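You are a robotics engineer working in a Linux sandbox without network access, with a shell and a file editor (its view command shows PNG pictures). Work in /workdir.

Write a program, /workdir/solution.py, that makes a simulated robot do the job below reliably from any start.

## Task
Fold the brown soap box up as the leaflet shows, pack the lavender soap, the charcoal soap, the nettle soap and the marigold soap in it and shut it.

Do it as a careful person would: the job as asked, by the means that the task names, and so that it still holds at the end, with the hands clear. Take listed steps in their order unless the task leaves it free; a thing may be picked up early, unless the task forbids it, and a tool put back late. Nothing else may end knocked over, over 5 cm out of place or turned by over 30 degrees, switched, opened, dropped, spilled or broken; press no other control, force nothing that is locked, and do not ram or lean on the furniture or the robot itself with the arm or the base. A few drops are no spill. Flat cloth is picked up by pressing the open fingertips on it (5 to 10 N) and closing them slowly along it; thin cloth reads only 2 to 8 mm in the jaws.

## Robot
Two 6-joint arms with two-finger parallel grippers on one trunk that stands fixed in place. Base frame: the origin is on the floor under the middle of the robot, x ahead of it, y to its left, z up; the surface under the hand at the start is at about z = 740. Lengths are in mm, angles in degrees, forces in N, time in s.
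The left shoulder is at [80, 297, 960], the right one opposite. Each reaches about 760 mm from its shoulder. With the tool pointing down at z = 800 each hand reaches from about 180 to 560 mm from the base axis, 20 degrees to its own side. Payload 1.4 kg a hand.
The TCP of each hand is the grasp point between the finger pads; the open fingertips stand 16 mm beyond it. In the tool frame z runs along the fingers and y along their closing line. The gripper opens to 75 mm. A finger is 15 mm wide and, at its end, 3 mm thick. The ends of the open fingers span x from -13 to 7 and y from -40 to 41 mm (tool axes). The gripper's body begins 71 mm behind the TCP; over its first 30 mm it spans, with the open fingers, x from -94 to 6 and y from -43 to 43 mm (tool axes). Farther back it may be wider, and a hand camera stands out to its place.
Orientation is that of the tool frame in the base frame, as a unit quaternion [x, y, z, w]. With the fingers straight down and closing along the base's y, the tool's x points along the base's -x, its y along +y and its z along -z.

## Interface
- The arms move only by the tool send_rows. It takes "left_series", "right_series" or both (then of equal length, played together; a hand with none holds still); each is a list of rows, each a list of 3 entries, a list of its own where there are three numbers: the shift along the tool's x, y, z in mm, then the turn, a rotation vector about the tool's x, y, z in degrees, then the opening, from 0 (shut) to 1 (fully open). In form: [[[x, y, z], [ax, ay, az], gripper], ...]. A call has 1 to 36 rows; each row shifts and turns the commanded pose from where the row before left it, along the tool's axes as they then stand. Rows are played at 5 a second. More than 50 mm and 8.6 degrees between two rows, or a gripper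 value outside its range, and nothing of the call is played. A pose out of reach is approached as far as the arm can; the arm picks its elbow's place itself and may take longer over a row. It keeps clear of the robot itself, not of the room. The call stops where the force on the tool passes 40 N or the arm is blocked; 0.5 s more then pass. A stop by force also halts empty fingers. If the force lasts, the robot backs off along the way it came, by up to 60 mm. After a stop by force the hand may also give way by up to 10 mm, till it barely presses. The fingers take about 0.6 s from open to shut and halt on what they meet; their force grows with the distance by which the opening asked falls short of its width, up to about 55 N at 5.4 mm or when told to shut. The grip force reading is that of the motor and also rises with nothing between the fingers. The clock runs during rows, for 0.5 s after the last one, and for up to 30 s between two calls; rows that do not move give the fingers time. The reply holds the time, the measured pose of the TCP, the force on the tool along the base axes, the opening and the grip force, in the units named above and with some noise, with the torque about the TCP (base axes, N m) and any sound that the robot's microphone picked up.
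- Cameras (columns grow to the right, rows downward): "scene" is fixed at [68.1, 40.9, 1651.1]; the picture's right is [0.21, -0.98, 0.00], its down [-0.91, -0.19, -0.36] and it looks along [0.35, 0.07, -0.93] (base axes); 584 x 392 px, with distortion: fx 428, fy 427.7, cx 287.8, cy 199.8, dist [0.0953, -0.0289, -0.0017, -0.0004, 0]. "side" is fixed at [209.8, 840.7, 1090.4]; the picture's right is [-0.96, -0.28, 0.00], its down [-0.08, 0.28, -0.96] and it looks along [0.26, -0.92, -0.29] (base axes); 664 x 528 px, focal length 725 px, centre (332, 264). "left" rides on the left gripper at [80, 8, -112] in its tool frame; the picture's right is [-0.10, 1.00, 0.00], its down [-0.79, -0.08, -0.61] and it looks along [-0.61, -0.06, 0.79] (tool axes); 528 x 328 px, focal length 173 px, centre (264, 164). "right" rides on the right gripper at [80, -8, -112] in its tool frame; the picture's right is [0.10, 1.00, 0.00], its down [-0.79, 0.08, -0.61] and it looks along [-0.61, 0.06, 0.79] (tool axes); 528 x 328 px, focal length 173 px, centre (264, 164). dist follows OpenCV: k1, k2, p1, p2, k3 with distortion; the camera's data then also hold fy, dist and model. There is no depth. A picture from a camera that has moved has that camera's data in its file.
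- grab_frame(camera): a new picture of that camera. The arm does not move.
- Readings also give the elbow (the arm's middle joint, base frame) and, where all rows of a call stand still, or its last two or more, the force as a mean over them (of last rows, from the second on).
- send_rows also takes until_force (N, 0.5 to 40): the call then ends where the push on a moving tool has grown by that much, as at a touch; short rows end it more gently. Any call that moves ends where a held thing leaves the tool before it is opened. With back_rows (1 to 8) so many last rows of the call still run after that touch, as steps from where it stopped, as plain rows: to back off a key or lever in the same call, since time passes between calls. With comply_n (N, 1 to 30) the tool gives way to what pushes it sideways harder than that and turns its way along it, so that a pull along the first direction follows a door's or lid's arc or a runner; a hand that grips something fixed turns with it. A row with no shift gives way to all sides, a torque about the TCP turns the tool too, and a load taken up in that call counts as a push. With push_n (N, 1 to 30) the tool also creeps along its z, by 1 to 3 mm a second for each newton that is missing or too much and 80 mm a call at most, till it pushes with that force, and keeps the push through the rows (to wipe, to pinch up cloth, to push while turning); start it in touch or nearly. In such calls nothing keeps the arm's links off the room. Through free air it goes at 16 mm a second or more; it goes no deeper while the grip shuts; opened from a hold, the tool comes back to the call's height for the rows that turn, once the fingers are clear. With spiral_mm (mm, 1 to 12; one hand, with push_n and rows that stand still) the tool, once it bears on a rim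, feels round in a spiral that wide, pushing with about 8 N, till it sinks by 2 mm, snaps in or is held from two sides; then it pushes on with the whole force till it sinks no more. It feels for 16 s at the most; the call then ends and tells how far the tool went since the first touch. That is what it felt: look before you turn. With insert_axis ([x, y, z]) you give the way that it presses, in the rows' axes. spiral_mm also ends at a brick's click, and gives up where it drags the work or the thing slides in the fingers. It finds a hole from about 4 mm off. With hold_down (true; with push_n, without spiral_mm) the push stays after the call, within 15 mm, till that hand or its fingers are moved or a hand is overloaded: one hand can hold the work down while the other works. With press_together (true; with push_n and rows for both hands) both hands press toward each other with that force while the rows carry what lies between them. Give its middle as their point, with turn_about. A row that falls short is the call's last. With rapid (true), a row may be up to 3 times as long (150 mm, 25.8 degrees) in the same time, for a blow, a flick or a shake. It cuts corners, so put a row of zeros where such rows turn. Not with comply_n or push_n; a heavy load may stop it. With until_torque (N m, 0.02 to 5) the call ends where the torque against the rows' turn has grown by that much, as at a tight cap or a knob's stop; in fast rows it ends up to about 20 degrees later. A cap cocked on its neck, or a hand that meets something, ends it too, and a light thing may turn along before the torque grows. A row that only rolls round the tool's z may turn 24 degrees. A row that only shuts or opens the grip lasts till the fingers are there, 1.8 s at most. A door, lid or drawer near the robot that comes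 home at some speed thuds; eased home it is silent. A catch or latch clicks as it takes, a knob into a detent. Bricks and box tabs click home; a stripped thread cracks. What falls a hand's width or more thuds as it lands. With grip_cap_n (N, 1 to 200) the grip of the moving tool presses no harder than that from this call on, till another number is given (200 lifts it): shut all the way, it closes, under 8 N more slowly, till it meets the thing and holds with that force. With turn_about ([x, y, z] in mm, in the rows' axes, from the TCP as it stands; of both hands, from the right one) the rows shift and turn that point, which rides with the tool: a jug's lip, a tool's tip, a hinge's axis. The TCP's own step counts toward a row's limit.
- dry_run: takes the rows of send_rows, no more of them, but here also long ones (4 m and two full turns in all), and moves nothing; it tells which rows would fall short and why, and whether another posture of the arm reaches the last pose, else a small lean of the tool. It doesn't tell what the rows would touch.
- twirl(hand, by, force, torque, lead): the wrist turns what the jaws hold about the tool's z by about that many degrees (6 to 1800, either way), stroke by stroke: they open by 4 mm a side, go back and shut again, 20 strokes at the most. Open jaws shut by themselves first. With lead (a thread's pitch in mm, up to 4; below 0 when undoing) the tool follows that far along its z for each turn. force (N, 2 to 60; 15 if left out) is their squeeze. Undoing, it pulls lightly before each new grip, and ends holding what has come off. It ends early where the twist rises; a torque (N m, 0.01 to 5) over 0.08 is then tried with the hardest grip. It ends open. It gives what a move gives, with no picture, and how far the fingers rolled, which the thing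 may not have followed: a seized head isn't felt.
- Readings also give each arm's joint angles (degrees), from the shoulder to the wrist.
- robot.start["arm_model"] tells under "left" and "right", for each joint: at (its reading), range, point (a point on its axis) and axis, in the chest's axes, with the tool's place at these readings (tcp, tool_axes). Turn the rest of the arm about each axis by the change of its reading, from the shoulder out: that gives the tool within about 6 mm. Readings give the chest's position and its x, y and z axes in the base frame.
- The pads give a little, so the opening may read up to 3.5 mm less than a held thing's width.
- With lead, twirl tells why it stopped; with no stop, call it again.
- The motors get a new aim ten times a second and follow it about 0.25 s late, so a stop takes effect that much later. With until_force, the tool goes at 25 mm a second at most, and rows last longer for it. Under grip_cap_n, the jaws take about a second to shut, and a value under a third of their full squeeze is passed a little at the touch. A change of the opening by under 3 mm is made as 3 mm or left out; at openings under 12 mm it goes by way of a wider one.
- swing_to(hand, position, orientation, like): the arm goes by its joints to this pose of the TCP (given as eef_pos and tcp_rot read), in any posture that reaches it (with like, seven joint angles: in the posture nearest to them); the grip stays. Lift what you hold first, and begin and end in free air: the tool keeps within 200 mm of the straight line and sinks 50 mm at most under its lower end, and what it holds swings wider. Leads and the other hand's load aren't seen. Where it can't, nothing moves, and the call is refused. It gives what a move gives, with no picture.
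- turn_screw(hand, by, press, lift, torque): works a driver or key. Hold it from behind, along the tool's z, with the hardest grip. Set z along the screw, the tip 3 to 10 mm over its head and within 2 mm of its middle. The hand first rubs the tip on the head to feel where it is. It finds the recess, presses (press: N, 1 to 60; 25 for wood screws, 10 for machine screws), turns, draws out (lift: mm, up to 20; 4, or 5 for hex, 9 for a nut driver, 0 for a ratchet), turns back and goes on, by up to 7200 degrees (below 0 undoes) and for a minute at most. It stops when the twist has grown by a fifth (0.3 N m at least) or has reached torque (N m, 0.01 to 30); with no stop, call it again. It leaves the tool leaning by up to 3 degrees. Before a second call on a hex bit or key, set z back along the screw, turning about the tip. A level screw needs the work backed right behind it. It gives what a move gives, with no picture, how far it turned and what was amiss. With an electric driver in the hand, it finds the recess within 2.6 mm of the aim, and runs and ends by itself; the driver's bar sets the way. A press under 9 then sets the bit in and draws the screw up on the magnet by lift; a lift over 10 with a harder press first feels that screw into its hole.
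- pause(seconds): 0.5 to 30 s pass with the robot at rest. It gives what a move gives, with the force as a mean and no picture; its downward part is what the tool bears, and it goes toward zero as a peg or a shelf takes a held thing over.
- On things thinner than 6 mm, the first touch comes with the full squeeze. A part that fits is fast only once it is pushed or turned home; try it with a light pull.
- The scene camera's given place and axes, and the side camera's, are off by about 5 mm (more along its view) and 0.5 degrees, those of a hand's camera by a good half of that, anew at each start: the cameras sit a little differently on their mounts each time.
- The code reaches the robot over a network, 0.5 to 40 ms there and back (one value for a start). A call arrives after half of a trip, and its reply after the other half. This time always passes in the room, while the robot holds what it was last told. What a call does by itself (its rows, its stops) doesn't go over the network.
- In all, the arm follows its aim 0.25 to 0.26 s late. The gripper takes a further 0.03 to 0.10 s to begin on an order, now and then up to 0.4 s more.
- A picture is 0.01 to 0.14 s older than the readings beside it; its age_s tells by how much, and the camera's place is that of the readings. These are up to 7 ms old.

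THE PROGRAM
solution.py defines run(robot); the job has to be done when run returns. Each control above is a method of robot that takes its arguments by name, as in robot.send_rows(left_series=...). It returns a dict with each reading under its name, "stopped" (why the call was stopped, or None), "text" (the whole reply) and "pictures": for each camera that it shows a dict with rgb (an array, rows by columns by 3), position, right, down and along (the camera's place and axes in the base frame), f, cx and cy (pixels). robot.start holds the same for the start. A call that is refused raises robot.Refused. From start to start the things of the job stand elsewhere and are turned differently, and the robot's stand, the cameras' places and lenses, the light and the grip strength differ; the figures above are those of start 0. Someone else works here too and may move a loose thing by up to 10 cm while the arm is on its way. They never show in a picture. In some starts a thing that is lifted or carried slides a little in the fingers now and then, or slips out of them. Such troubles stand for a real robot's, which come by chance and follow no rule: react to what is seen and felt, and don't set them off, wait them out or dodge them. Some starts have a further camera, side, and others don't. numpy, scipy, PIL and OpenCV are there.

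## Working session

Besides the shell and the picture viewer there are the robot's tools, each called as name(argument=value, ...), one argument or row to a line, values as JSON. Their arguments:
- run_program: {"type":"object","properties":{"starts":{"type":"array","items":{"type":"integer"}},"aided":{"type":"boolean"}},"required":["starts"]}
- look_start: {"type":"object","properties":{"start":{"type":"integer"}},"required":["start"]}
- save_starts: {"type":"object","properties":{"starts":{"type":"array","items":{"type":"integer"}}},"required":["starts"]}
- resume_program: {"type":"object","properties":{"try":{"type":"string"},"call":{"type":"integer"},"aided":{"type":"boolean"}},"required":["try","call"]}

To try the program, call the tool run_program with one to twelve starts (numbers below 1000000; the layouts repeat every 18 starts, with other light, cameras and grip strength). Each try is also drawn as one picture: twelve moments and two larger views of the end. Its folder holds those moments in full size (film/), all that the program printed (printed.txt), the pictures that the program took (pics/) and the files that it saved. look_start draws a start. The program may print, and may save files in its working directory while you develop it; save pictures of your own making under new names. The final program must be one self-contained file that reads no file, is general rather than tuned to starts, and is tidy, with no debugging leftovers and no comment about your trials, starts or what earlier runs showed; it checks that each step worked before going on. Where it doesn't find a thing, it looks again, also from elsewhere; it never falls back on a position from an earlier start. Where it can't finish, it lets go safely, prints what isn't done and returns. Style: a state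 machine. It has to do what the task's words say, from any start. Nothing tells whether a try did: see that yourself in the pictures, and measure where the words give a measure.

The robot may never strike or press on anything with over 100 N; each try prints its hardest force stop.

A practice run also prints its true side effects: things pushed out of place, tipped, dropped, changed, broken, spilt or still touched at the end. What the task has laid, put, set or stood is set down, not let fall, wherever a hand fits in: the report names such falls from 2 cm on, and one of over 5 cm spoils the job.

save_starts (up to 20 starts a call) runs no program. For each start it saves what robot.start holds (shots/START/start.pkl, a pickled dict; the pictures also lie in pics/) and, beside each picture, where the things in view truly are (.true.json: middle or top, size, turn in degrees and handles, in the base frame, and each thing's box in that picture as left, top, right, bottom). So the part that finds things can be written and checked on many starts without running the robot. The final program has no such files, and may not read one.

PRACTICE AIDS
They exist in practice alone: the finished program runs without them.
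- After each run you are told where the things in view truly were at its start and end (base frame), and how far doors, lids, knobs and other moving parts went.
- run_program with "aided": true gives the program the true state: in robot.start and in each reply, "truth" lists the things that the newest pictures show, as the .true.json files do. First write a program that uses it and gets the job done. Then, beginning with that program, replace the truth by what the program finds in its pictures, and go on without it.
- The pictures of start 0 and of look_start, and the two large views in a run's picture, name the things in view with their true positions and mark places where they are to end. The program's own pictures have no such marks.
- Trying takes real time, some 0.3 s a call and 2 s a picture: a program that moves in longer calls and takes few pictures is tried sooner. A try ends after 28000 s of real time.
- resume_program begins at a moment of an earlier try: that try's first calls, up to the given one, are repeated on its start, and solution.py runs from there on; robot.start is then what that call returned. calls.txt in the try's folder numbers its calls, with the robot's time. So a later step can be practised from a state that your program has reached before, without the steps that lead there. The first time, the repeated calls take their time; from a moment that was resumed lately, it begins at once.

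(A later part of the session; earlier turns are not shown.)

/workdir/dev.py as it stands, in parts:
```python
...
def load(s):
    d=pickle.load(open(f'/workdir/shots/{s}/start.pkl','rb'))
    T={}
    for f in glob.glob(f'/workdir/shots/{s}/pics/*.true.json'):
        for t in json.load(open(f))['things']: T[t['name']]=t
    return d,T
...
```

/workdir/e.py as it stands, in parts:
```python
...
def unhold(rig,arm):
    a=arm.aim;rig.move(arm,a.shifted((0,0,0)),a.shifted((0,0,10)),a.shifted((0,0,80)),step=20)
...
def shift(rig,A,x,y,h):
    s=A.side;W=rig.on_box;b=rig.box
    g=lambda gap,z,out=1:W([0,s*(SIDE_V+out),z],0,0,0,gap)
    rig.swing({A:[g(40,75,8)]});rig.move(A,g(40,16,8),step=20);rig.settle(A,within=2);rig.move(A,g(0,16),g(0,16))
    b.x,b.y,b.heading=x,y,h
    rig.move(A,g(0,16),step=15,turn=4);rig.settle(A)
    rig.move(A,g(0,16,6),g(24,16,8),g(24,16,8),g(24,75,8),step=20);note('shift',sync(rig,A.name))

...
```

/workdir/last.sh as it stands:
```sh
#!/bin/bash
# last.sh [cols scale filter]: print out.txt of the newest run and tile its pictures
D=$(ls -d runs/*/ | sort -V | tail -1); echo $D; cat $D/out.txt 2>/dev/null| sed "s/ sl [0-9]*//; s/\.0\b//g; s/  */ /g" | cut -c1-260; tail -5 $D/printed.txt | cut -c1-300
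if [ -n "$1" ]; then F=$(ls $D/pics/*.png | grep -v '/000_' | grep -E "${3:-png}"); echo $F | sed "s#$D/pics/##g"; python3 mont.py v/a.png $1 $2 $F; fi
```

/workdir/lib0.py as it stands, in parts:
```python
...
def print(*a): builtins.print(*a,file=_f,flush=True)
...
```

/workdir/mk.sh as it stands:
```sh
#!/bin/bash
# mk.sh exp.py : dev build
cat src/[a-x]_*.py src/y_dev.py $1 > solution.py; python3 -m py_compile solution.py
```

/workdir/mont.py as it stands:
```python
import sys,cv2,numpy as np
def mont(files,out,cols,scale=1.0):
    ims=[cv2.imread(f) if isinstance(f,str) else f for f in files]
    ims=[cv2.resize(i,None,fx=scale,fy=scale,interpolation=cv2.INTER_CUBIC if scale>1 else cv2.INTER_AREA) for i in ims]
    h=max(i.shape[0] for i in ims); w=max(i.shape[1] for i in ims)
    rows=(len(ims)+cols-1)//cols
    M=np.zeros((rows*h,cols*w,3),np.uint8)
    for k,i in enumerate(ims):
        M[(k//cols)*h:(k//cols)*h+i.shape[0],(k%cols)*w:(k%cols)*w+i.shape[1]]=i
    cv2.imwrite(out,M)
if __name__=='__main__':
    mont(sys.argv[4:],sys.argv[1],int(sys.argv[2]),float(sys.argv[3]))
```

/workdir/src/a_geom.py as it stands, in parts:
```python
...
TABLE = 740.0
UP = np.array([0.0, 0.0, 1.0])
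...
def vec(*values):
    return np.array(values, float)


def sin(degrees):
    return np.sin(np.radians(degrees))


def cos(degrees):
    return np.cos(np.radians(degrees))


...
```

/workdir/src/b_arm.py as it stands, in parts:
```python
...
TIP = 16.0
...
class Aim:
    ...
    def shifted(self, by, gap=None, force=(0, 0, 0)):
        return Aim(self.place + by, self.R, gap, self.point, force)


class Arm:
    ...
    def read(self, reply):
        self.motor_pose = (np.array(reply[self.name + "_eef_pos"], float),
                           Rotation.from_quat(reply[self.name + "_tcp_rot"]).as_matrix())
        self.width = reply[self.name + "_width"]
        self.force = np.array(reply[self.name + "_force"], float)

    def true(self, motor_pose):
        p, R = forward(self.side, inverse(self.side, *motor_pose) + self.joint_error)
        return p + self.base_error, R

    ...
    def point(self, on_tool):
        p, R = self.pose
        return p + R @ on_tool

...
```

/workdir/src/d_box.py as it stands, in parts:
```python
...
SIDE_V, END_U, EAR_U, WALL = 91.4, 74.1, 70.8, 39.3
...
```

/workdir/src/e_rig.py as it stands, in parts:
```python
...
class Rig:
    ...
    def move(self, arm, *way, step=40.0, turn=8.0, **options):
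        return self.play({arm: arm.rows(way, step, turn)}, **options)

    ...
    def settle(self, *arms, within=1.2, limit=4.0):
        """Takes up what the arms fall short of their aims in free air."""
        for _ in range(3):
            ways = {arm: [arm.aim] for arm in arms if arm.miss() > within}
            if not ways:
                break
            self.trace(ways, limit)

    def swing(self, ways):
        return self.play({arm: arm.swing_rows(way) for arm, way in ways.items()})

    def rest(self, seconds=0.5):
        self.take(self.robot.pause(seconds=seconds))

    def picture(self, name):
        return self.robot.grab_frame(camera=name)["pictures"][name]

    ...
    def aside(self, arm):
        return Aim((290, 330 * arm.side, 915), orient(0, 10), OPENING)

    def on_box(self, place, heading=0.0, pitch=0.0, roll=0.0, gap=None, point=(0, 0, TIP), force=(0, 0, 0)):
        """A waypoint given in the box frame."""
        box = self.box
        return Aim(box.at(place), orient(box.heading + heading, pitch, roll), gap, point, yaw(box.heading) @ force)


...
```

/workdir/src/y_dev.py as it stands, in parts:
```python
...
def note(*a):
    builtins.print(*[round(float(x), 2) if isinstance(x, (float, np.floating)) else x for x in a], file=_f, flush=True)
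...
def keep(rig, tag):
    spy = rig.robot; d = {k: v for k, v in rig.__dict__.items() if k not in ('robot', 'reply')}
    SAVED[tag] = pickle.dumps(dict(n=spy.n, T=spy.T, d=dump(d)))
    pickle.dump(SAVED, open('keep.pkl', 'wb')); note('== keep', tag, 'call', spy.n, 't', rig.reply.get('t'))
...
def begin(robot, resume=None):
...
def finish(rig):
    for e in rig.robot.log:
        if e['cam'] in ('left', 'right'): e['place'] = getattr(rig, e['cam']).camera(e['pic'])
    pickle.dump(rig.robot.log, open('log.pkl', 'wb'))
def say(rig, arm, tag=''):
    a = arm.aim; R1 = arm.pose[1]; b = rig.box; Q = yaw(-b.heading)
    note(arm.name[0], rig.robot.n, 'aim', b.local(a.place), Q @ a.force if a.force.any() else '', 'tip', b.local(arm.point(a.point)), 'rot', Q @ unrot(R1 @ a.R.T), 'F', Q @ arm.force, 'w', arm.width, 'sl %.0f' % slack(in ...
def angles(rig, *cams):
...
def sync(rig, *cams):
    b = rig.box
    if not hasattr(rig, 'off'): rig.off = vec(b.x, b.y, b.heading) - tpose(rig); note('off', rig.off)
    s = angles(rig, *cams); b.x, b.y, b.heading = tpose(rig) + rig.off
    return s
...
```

```bash
cd /workdir
python3 - <<'E'
import json
for s in range(18):
    T={t['name']:t for t in json.load(open(f'/workdir/shots/{s}/pics/000_scene.true.json'))['things']}
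    import numpy as np
    b=T['brown soap box'];h=np.radians(b['yaw']+90);c=np.array(b['centre'][:2])
    o=[]
    for k in('lavender','charcoal','nettle','marigold'):
        t=T.get(k+' soap')
        if not t:o.append('   -   ');continue
        p=np.array(t['centre'][:2]);o.append('%s(%d,%d,%d)'%(k[0],*p,t['yaw']%180))
    print(s,c,b['yaw']+90,*o)
print(T['nettle soap'])
E
cat > e9.py <<'E'

def land(rig,A,aim):
    rig.move(A,aim.shifted(12*UP),step=20);rig.settle(A,within=2)
    for f in (4,7,10,13):
        rig.move(A,aim.shifted(0*UP,None,-f*UP),step=8)
        if A.point(aim.point)[2]<aim.place[2]+1.2:break
    say(rig,A,'down');return f
def press(rig,H,u,v,f,heading=0,lean=0,fu=0,fv=0):
    h=lambda z,k=0:rig.on_box([u,v,z],H.side*heading,0,-H.side*lean,0,force=(fu*k,fv*k,-f*k))
    rig.swing({H:[h(90)]});rig.move(H,h(15),step=25);rig.move(H,h(3),h(3,1),step=10)
def lid_up(rig,A,H):
    W=rig.on_box;s=A.side
    press(rig,H,15,-s*28,27,55,10,fv=s*3)
    def p(th,v,N=0,T=0,z=0,r=100):
        a=vec(cos(th),0,sin(th));n=vec(-sin(th),0,cos(th))
        return W(vec(END_U,s*v,z)+r*a,0,5,-s*3,50,(0,s*25,TIP),T*n-N*vec(0,s,0))
    rig.swing({A:[p(0,127,z=70)]})
    f=land(rig,A,p(0,127))
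    rig.move(A,p(0,118,7,-f/2),step=14);say(rig,A,'push')
    rig.move(A,p(2,118,6,1),p(12,118,6,3),step=10);say(rig,A,angles(rig,A.name))
    rig.move(A,p(24,117,6,4),p(36,116,6,4),p(46,116,6,3),step=10);say(rig,A,angles(rig,A.name))
    rig.move(A,p(25,117,4,1),p(20,132),step=15);note('rest',sync(rig,A.name,'side'))
    unhold(rig,H);press(rig,H,-15,-s*30,22,68)
    def c(th,v,T=0,r=100,under=8,roll=40):
        a=vec(cos(th),0,sin(th));n=vec(-sin(th),0,cos(th))
        return W(vec(END_U,s*v,0)+r*a-under*n,0,5,-s*roll,0,force=T*n)
    rig.move(A,c(12,140),c(12,105),step=15);say(rig,A,angles(rig,A.name))
    for th in (30,50,70,85,95):
        rig.move(A,c(th,100,2),step=15);say(rig,A,angles(rig,A.name))
    rig.picture('side')
    rig.move(A,c(70,100),c(45,100),c(40,150),step=15);note('rest',sync(rig,A.name,'side'))
    unhold(rig,H)
def park(rig):
    rig.swing({a:[a.aim.shifted(UP*max(0,TABLE+130-a.aim.place[2])),rig.aside(a)] for a in rig.arms})
def run(robot):
    rig=begin(robot,('045_start9','seat'));L,R=rig.arms;W=rig.on_box;b=rig.box
    shift(rig,R,340,20,0);park(rig)
    rig.rest();keep(rig,'near')
    lid_up(rig,R,L);park(rig)
    rig.rest();keep(rig,'lid')
    finish(rig)
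E
cat x1.py e9.py > e.py; ./mk.sh e.py
```

```text
0 [325.  96.] 8.0 l(343,277,17) c(444,305,95) n(276,-133,46) m(426,-130,116)
1 [368.  81.] -10.0 l(448,278,66) c(551,319,26) n(460,-135,99) m(356,-223,64)
2 [ 318. -109.] 19.0 l(290,72,171) c(511,98,145) n(332,-307,0) m(507,-338,63)
3 [341. -75.] 23.0 l(303,152,151) c(425,133,111) n(539,-260,139) m(306,-329,45)
4 [309. -66.] 4.0 l(281,218,128) c(523,231,121) n(302,-234,166) m(414,-312,98)
5 [433. -65.] 11.0 l(446,182,69) c(672,162,88) n(460,-405,157) m(561,-290,52)
6 [381. -82.] 6.0 l(304,191,119) c(579,151,34) n(301,-306,77) m(401,-291,10)
7 [480.  54.] -84.0 l(309,242,23) c(455,288,168) n(211,-300,32) m(367,-282,99)
8 [430. -37.] 0.0 l(280,205,120) c(502,205,122) n(463,-238,69) m(357,-228,113)
9 [374.  34.] 4.0 l(606,240,123) c(328,259,31) n(359,-174,147) m(561,-206,85)
10 [312. -22.] -12.0 l(292,223,30) c(417,204,158) n(445,-217,138) m(310,-324,60)
11 [378. -70.] 13.0 l(262,114,147) c(362,155,175) n(229,-262,84) m(381,-272,67)
12 [403.  59.] -38.0 l(346,275,50) c(451,239,179) n(301,-172,175) m(476,-278,167)
13 [420.  43.] -10.0 l(356,259,107) c(474,243,45) n(628,-188,109) m(489,-209,115)
14 [372. -44.] 8.0 l(393,221,3) c(570,206,60) n(306,-292,117) m(553,-248,159)
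15 [414. -55.] -2.0 l(320,169,175) c(465,249,2) n(301,-337,161) m(539,-235,77)
16 [312. -43.] 11.0 l(293,192,120) c(437,135,19) n(385,-369,152) m(402,-275,67)
17 [475. -24.] 4.0 l(366,171,121) c(590,177,156) n(520,-225,0) m(517,-344,93)
{'name': 'nettle soap', 'centre': [520.0, -225.0, 752.0], 'size': [68.0, 46.0, 24.0], 'yaw': 0.0, 'tilt': 0, 'foot_top_z': [740.0, 764.0], 'box': [216, 195, 238, 221]}
```

resume_program(
  try="045_start9",
  call=335,
  aided=true,
)

```text
start 9: the program ran to its end; ended at 434 s after 54 calls; force stops 0; side effects: none; picture: runs/048_start9/film.png
truly, at the start (base frame, mm): brown soap box middle [374.0, 34.0, 741.0], turned -86.0 degrees; lavender soap middle [606.0, 240.0, 752.0], turned -57.0 degrees; brown soap box inside top [376.0, 34.0, 743.0], turned -86.0 degrees; charcoal soap middle [328.0, 259.0, 752.0], turned 31.0 degrees; nettle soap middle [359.0, -174.0, 752.0], turned 147.0 degrees; marigold soap middle [561.0, -206.0, 752.0], turned 85.0 degrees; brown soap box right front ear middle [287.0, -84.0, 741.0], turned to 0.0 degrees (shut 90.0, open 0.0); brown soap box right side middle [382.0, -77.0, 741.0], turned to 0.0 degrees (shut 90.0, open 0.0); brown soap box left front ear middle [271.0, 138.0, 741.0], turned to 0.0 degrees (shut 90.0, open 0.0); brown soap box front wall middle [280.0, 27.0, 741.0], turned to -0.0 degrees (shut 90.0, open 0.0); brown soap box wall top middle [258.0, 25.0, 741.0], turned to -0.0 degrees (shut 90.0, open 0.0); brown soap box left side middle [366.0, 145.0, 741.0], turned to 0.0 degrees (shut 90.0, open 0.0); brown soap box inner wall middle [235.0, 24.0, 741.0], turned to -0.0 degrees (shut 90.0, open 0.0); brown soap box right back ear middle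 [475.0, -70.0, 741.0], turned to 0.0 degrees (shut 90.0, open 0.0); brown soap box back wall middle [467.0, 41.0, 741.0], turned to -0.0 degrees (shut 90.0, open 0.0); brown soap box left back ear middle [459.0, 151.0, 741.0], turned to 0.0 degrees (shut 90.0, open 0.0)
truly, at the end (base frame, mm): brown soap box middle [337.0, 17.0, 741.0], turned -89.0 degrees; lavender soap middle [606.0, 240.0, 752.0], turned -57.0 degrees; brown soap box inside top [339.0, 17.0, 743.0], turned -89.0 degrees; charcoal soap middle [328.0, 259.0, 752.0], turned 31.0 degrees; nettle soap middle [359.0, -174.0, 752.0], turned 147.0 degrees; marigold soap middle [561.0, -206.0, 752.0], turned 85.0 degrees; gift crate middle [408.0, 450.0, 756.0], turned -90.0 degrees; brown soap box left side middle [336.0, 108.0, 761.0], turned to 89.9 degrees (shut 90.0, open 0.0); brown soap box right side middle [338.0, -75.0, 761.0], turned to 89.9 degrees (shut 90.0, open 0.0); brown soap box left back ear middle [407.0, 87.0, 761.0], turned to 90.4 degrees (shut 90.0, open 0.0); brown soap box wall top middle [266.0, 16.0, 781.0], turned to 87.4 degrees (shut 90.0, open 0.0); brown soap box right back ear middle [408.0, -52.0, 761.0], turned to 91.7 degrees (shut 90.0, open 0.0); brown soap box front wall middle [263.0, 16.0, 761.0], turned to 89.2 degrees (shut 90.0, open 0.0); brown soap box left lid wing middle [521.0, 120.0, 742.0], turned to 0.1 degrees (shut 90.0, open 0.0); brown soap box right lid wing middle [523.0, -83.0, 742.0], turned to 1.2 degrees (shut 90.0, open 0.0); brown soap box back wall middle [431.0, 18.0, 741.0], turned to 0.0 degrees (shut 90.0, open 0.0)
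truly, parts that move: brown soap box right front ear turns from 90 (shut) to 0 (open) degrees: 0 at the start, 0 to 0 on the way, 0 at the end; brown soap box right side turns from 90 (shut) to 0 (open) degrees: 0 at the start, 0 to 89.9 on the way, 89.9 at the end; brown soap box left front ear turns from 90 (shut) to 0 (open) degrees: 0 at the start, 0 to 0 on the way, 0 at the end; brown soap box front wall turns from 90 (shut) to 0 (open) degrees: -0 at the start, -0 to 89.2 on the way, 89.2 at the end; brown soap box wall top turns from 90 (shut) to 0 (open) degrees: -0 at the start, -0 to 87.4 on the way, 87.4 at the end; brown soap box left side turns from 90 (shut) to 0 (open) degrees: 0 at the start, 0 to 90 on the way, 89.9 at the end; brown soap box inner wall turns from 90 (shut) to 0 (open) degrees: -0 at the start, -0 to 91.6 on the way, 91.6 at the end; brown soap box right back ear turns from 90 (shut) to 0 (open) degrees: 0 at the start, 0 to 91.7 on the way, 91.7 at the end
```

```bash
cd /workdir && ./last.sh
```

```text
runs/048_start9/
shift [FW=89 IW=92 LBE=90 LS=90 RBE=92 RS=90 WT=87 box=336,17,742/0/0]
== keep near call 348 t 389.5
r 358 aim [ 174.1 -127. 0. ] [ 0. 0. -10.] tip [ 175. -122.6 0.1] rot [ 0.6 -0.5 0.2] F [-2.5 -1.7 9.6] w 50 down
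r 359 aim [ 174.1 -118. 0. ] [ 0. 7. -5.] tip [ 174.3 -112.7 2. ] rot [ 1.8 -1. 0.4] F [-2.4 -8.7 4.1] w 50.5 push
r 361 aim [ 171.9 -118. 20.8] [-0.6 6. 2.9] tip [170.1 -76. 35.4] rot [ 6.3 -2.4 2.4] F [-0.5 0.3 -0.2] w 50 [BW=0 RLW=1 box=337,17,741/1/0]
r 363 aim [ 143.6 -116. 71.9] [-2.2 6. 2.1] tip [136.9 -71.9 84.3] rot [7.5 0.4 1.9] F [ 4.9 2.8 -0.2] w 50 []
rest []
r 372 aim [ 173.6 -105. 13. ] tip [180.3 -95.9 21.4] rot [ 1.6 -1.2 0.6] F [-11. -1.5 2.3] w 0 []
r 374 aim [ 164.7 -100. 43.1] [-1. 0. 1.7] tip [166. -89.8 53. ] rot [ 2.3 -0.3 0.6] F [ 9.8 0.6 -2.3] w 0 []
r 376 aim [ 144.5 -100. 71.5] [-1.5 0. 1.3] tip [141.7 -91.2 77.7] rot [2.1 0.5 0.8] F [ 4.7 -0.2 -0.8] w 0 []
r 378 aim [ 115.8 -100. 91.2] [-1.9 0. 0.7] tip [109.3 -91.2 92.7] rot [1.7 1.5 0.9] F [ 0.6 -1.4 -0.7] w 0 []
r 380 aim [ 90.8 -100. 98.9] [-2. 0. 0.2] tip [ 82.4 -91.4 100.4] rot [1.4 1.9 1. ] F [ 4.9 0.3 -0.4] w 0 []
r 382 aim [ 73.4 -100. 100.3] [-2. 0. -0.2] tip [ 64.7 -93.8 100.2] rot [1.5 2. 0.9] F [ 7.6 1.3 -1.4] w 0 []
rest []
== keep lid call 389 t 434.3
```

```bash
cd /workdir && python3 - <<'E'
s=open('/workdir/e9.py').read()
s=s.replace("press(rig,H,15,-s*28,27,55,10,fv=s*3)","press(rig,H,25,-s*22,28,55,10,fv=s*8)")
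s=s.replace("z=0,r=100):\n        a=vec(cos(th),0,sin(th));n=vec(-sin(th),0,cos(th))\n        return W(vec(END_U,s*v,z)","z=0,r=92):\n        a=vec(cos(th),0,sin(th));n=vec(-sin(th),0,cos(th))\n        return W(vec(END_U,s*v,z)")
s=s.replace("p(0,118,7,-f/2)","p(0,118,12,-f/2)").replace("p(2,118,6,1),p(12,118,6,3)","p(1,118,12,0),p(10,118,12,2)").replace("p(24,117,6,4),p(36,116,6,4),p(46,116,6,3)","p(24,117,11,3),p(36,116,9,3),p(46,116,8,3)").replace("p(25,117,4,1),p(20,132)","p(25,117,5,1),p(20,117,0),p(20,132)")
s=s.replace("""    rig=begin(robot,('045_start9','seat'));L,R=rig.arms;W=rig.on_box;b=rig.box
    shift(rig,R,340,20,0);park(rig)
    rig.rest();keep(rig,'near')
""","""    rig=begin(robot,('048_start9','near'));L,R=rig.arms;W=rig.on_box;b=rig.box
""")
open('/workdir/e9.py','w').write(s)
E
cat x1.py e9.py > e.py; ./mk.sh e.py
```

```text
(no output)
```

resume_program(
  try="048_start9",
  call=348,
  aided=true,
)

```text
start 9: the program ran to its end; ended at 434 s after 40 calls; force stops 0; side effects: none; picture: runs/049_start9/film.png
truly, at the start (base frame, mm): brown soap box middle [374.0, 34.0, 741.0], turned -86.0 degrees; lavender soap middle [606.0, 240.0, 752.0], turned -57.0 degrees; brown soap box inside top [376.0, 34.0, 743.0], turned -86.0 degrees; charcoal soap middle [328.0, 259.0, 752.0], turned 31.0 degrees; nettle soap middle [359.0, -174.0, 752.0], turned 147.0 degrees; marigold soap middle [561.0, -206.0, 752.0], turned 85.0 degrees; brown soap box right front ear middle [287.0, -84.0, 741.0], turned to 0.0 degrees (shut 90.0, open 0.0); brown soap box right side middle [382.0, -77.0, 741.0], turned to 0.0 degrees (shut 90.0, open 0.0); brown soap box left front ear middle [271.0, 138.0, 741.0], turned to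 0.0 degrees (shut 90.0, open 0.0); brown soap box front wall middle [280.0, 27.0, 741.0], turned to -0.0 degrees (shut 90.0, open 0.0); brown soap box wall top middle [258.0, 25.0, 741.0], turned to -0.0 degrees (shut 90.0, open 0.0); brown soap box left side middle [366.0, 145.0, 741.0], turned to 0.0 degrees (shut 90.0, open 0.0); brown soap box inner wall middle [235.0, 24.0, 741.0], turned to -0.0 degrees (shut 90.0, open 0.0); brown soap box right back ear middle [475.0, -70.0, 741.0], turned to 0.0 degrees (shut 90.0, open 0.0); brown soap box back wall middle [467.0, 41.0, 741.0], turned to -0.0 degrees (shut 90.0, open 0.0); brown soap box left back ear middle [459.0, 151.0, 741.0], turned to 0.0 degrees (shut 90.0, open 0.0)
truly, at the end (base frame, mm): brown soap box middle [342.0, 12.0, 741.0], turned -84.0 degrees; lavender soap middle [606.0, 240.0, 752.0], turned -57.0 degrees; brown soap box inside top [344.0, 12.0, 743.0], turned -84.0 degrees; charcoal soap middle [328.0, 259.0, 752.0], turned 31.0 degrees; nettle soap middle [359.0, -174.0, 752.0], turned 147.0 degrees; marigold soap middle [561.0, -206.0, 752.0], turned 85.0 degrees; gift crate middle [408.0, 450.0, 756.0], turned -90.0 degrees; brown soap box left side middle [333.0, 103.0, 761.0], turned to 89.9 degrees (shut 90.0, open 0.0); brown soap box right side middle [352.0, -80.0, 761.0], turned to 89.9 degrees (shut 90.0, open 0.0); brown soap box left back ear middle [405.0, 88.0, 761.0], turned to 90.3 degrees (shut 90.0, open 0.0); brown soap box left lid wing middle [516.0, 132.0, 745.0], turned to 0.1 degrees (shut 90.0, open 0.0); brown soap box right back ear middle [419.0, -50.0, 761.0], turned to 91.7 degrees (shut 90.0, open 0.0); brown soap box wall top middle [272.0, 4.0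, 781.0], turned to 87.4 degrees (shut 90.0, open 0.0); brown soap box front wall middle [269.0, 4.0, 761.0], turned to 89.2 degrees (shut 90.0, open 0.0); brown soap box back wall middle [436.0, 21.0, 743.0], turned to 3.1 degrees (shut 90.0, open 0.0); brown soap box right lid wing middle [537.0, -70.0, 745.0], turned to -0.2 degrees (shut 90.0, open 0.0)
truly, parts that move: brown soap box right front ear turns from 90 (shut) to 0 (open) degrees: 0 at the start, 0 to 0 on the way, 0 at the end; brown soap box right side turns from 90 (shut) to 0 (open) degrees: 0 at the start, 0 to 89.9 on the way, 89.9 at the end; brown soap box left front ear turns from 90 (shut) to 0 (open) degrees: 0 at the start, 0 to 0 on the way, 0 at the end; brown soap box front wall turns from 90 (shut) to 0 (open) degrees: -0 at the start, -0 to 89.2 on the way, 89.2 at the end; brown soap box wall top turns from 90 (shut) to 0 (open) degrees: -0 at the start, -0 to 87.4 on the way, 87.4 at the end; brown soap box left side turns from 90 (shut) to 0 (open) degrees: 0 at the start, 0 to 90 on the way, 89.9 at the end; brown soap box inner wall turns from 90 (shut) to 0 (open) degrees: -0 at the start, -0 to -0 on the way, -0 at the end; brown soap box right back ear turns from 90 (shut) to 0 (open) degrees: 0 at the start, 0 to 91.7 on the way, 91.7 at the end
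```

```bash
cd /workdir && ./last.sh
```

```text
runs/049_start9/
r 357 aim [ 166.1 -127. 0. ] [ 0. 0. -7.] tip [ 166.8 -123.9 0.8] rot [ 0.3 -0. 0.3] F [ 2.3 -0.1 5.8] w 50 down
r 358 aim [ 166.1 -118. 0. ] [ 0. 12. -3.5] tip [ 168.4 -109.8 1.9] rot [ 1.7 -0.3 0.7] F [-11.9 -18.2 3.3] w 51 push
r 360 aim [ 164.7 -118. 16. ] [-0.3 12. 2. ] tip [179.9 -99.3 24.2] rot [ 2.9 -3.5 1.3] F [ 3.1 -7.9 -1.6] w 50.8 [BW=10 FW=89 LBE=90 LS=90 L=5 RBE=92 RLW=4 RS=90 WT=87 box=342,13,741/6/0]
r 362 aim [ 138. -116. 66.2] [-2.2 8. 2.1] tip [134. -61.9 78.9] rot [ 9. -0.8 2.1] F [11. 6. 0.5] w 50 [BW=3 L=-2 RLW=-0 box=343,12,741/6/0]
rest []
r 371 aim [ 173.6 -105. 13. ] tip [180.6 -98.2 22.7] rot [ 1.3 -1.3 0.5] F [-2.3 0.3 0.8] w 0 []
r 373 aim [ 164.7 -100. 43.1] [-1. -0. 1.7] tip [166.8 -90.4 52. ] rot [ 2. -0.5 0.4] F [ 7.8 -0.6 -2.6] w 0 []
r 375 aim [ 144.5 -100. 71.5] [-1.5 0. 1.3] tip [141. -91.5 78. ] rot [2.1 0.7 0.5] F [ 9.6 0.4 -1.4] w 0 []
r 377 aim [ 115.8 -100. 91.2] [-1.9 -0. 0.7] tip [109.5 -92.8 94.4] rot [1.6 1.3 0.6] F [ 3. -0.4 -0.8] w 0 []
r 379 aim [ 90.8 -100. 98.9] [-2. -0. 0.2] tip [ 81.8 -92.8 98.5] rot [1.5 1.9 0.7] F [-5.1 -0.6 -0.4] w 0 []
r 381 aim [ 73.4 -100. 100.3] [-2. -0. -0.2] tip [ 64.9 -93.2 100.1] rot [1.4 1.9 0.6] F [ 6.4 -0.4 -0.9] w 0 [box=343,11,741/6/0]
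rest []
== keep lid call 388 t 434.4
```

```bash
cd /workdir; ls
```

```text
__pycache__
dev.py
e.py
e1.py
e10.py
e2.py
e3.py
e4.py
e5.py
e6.py
e7.py
e8.py
e9.py
fit0.py
kin.py
lab.py
last.sh
lib0.py
mk.sh
mont.py
pics
runs
shots
solution.py
src
start0
t1.py
t2.py
t3.py
t4.py
t5.py
t6.py
t7.py
t8.py
t9.py
tab.py
v
x1.py
x2.py
x3.py
```

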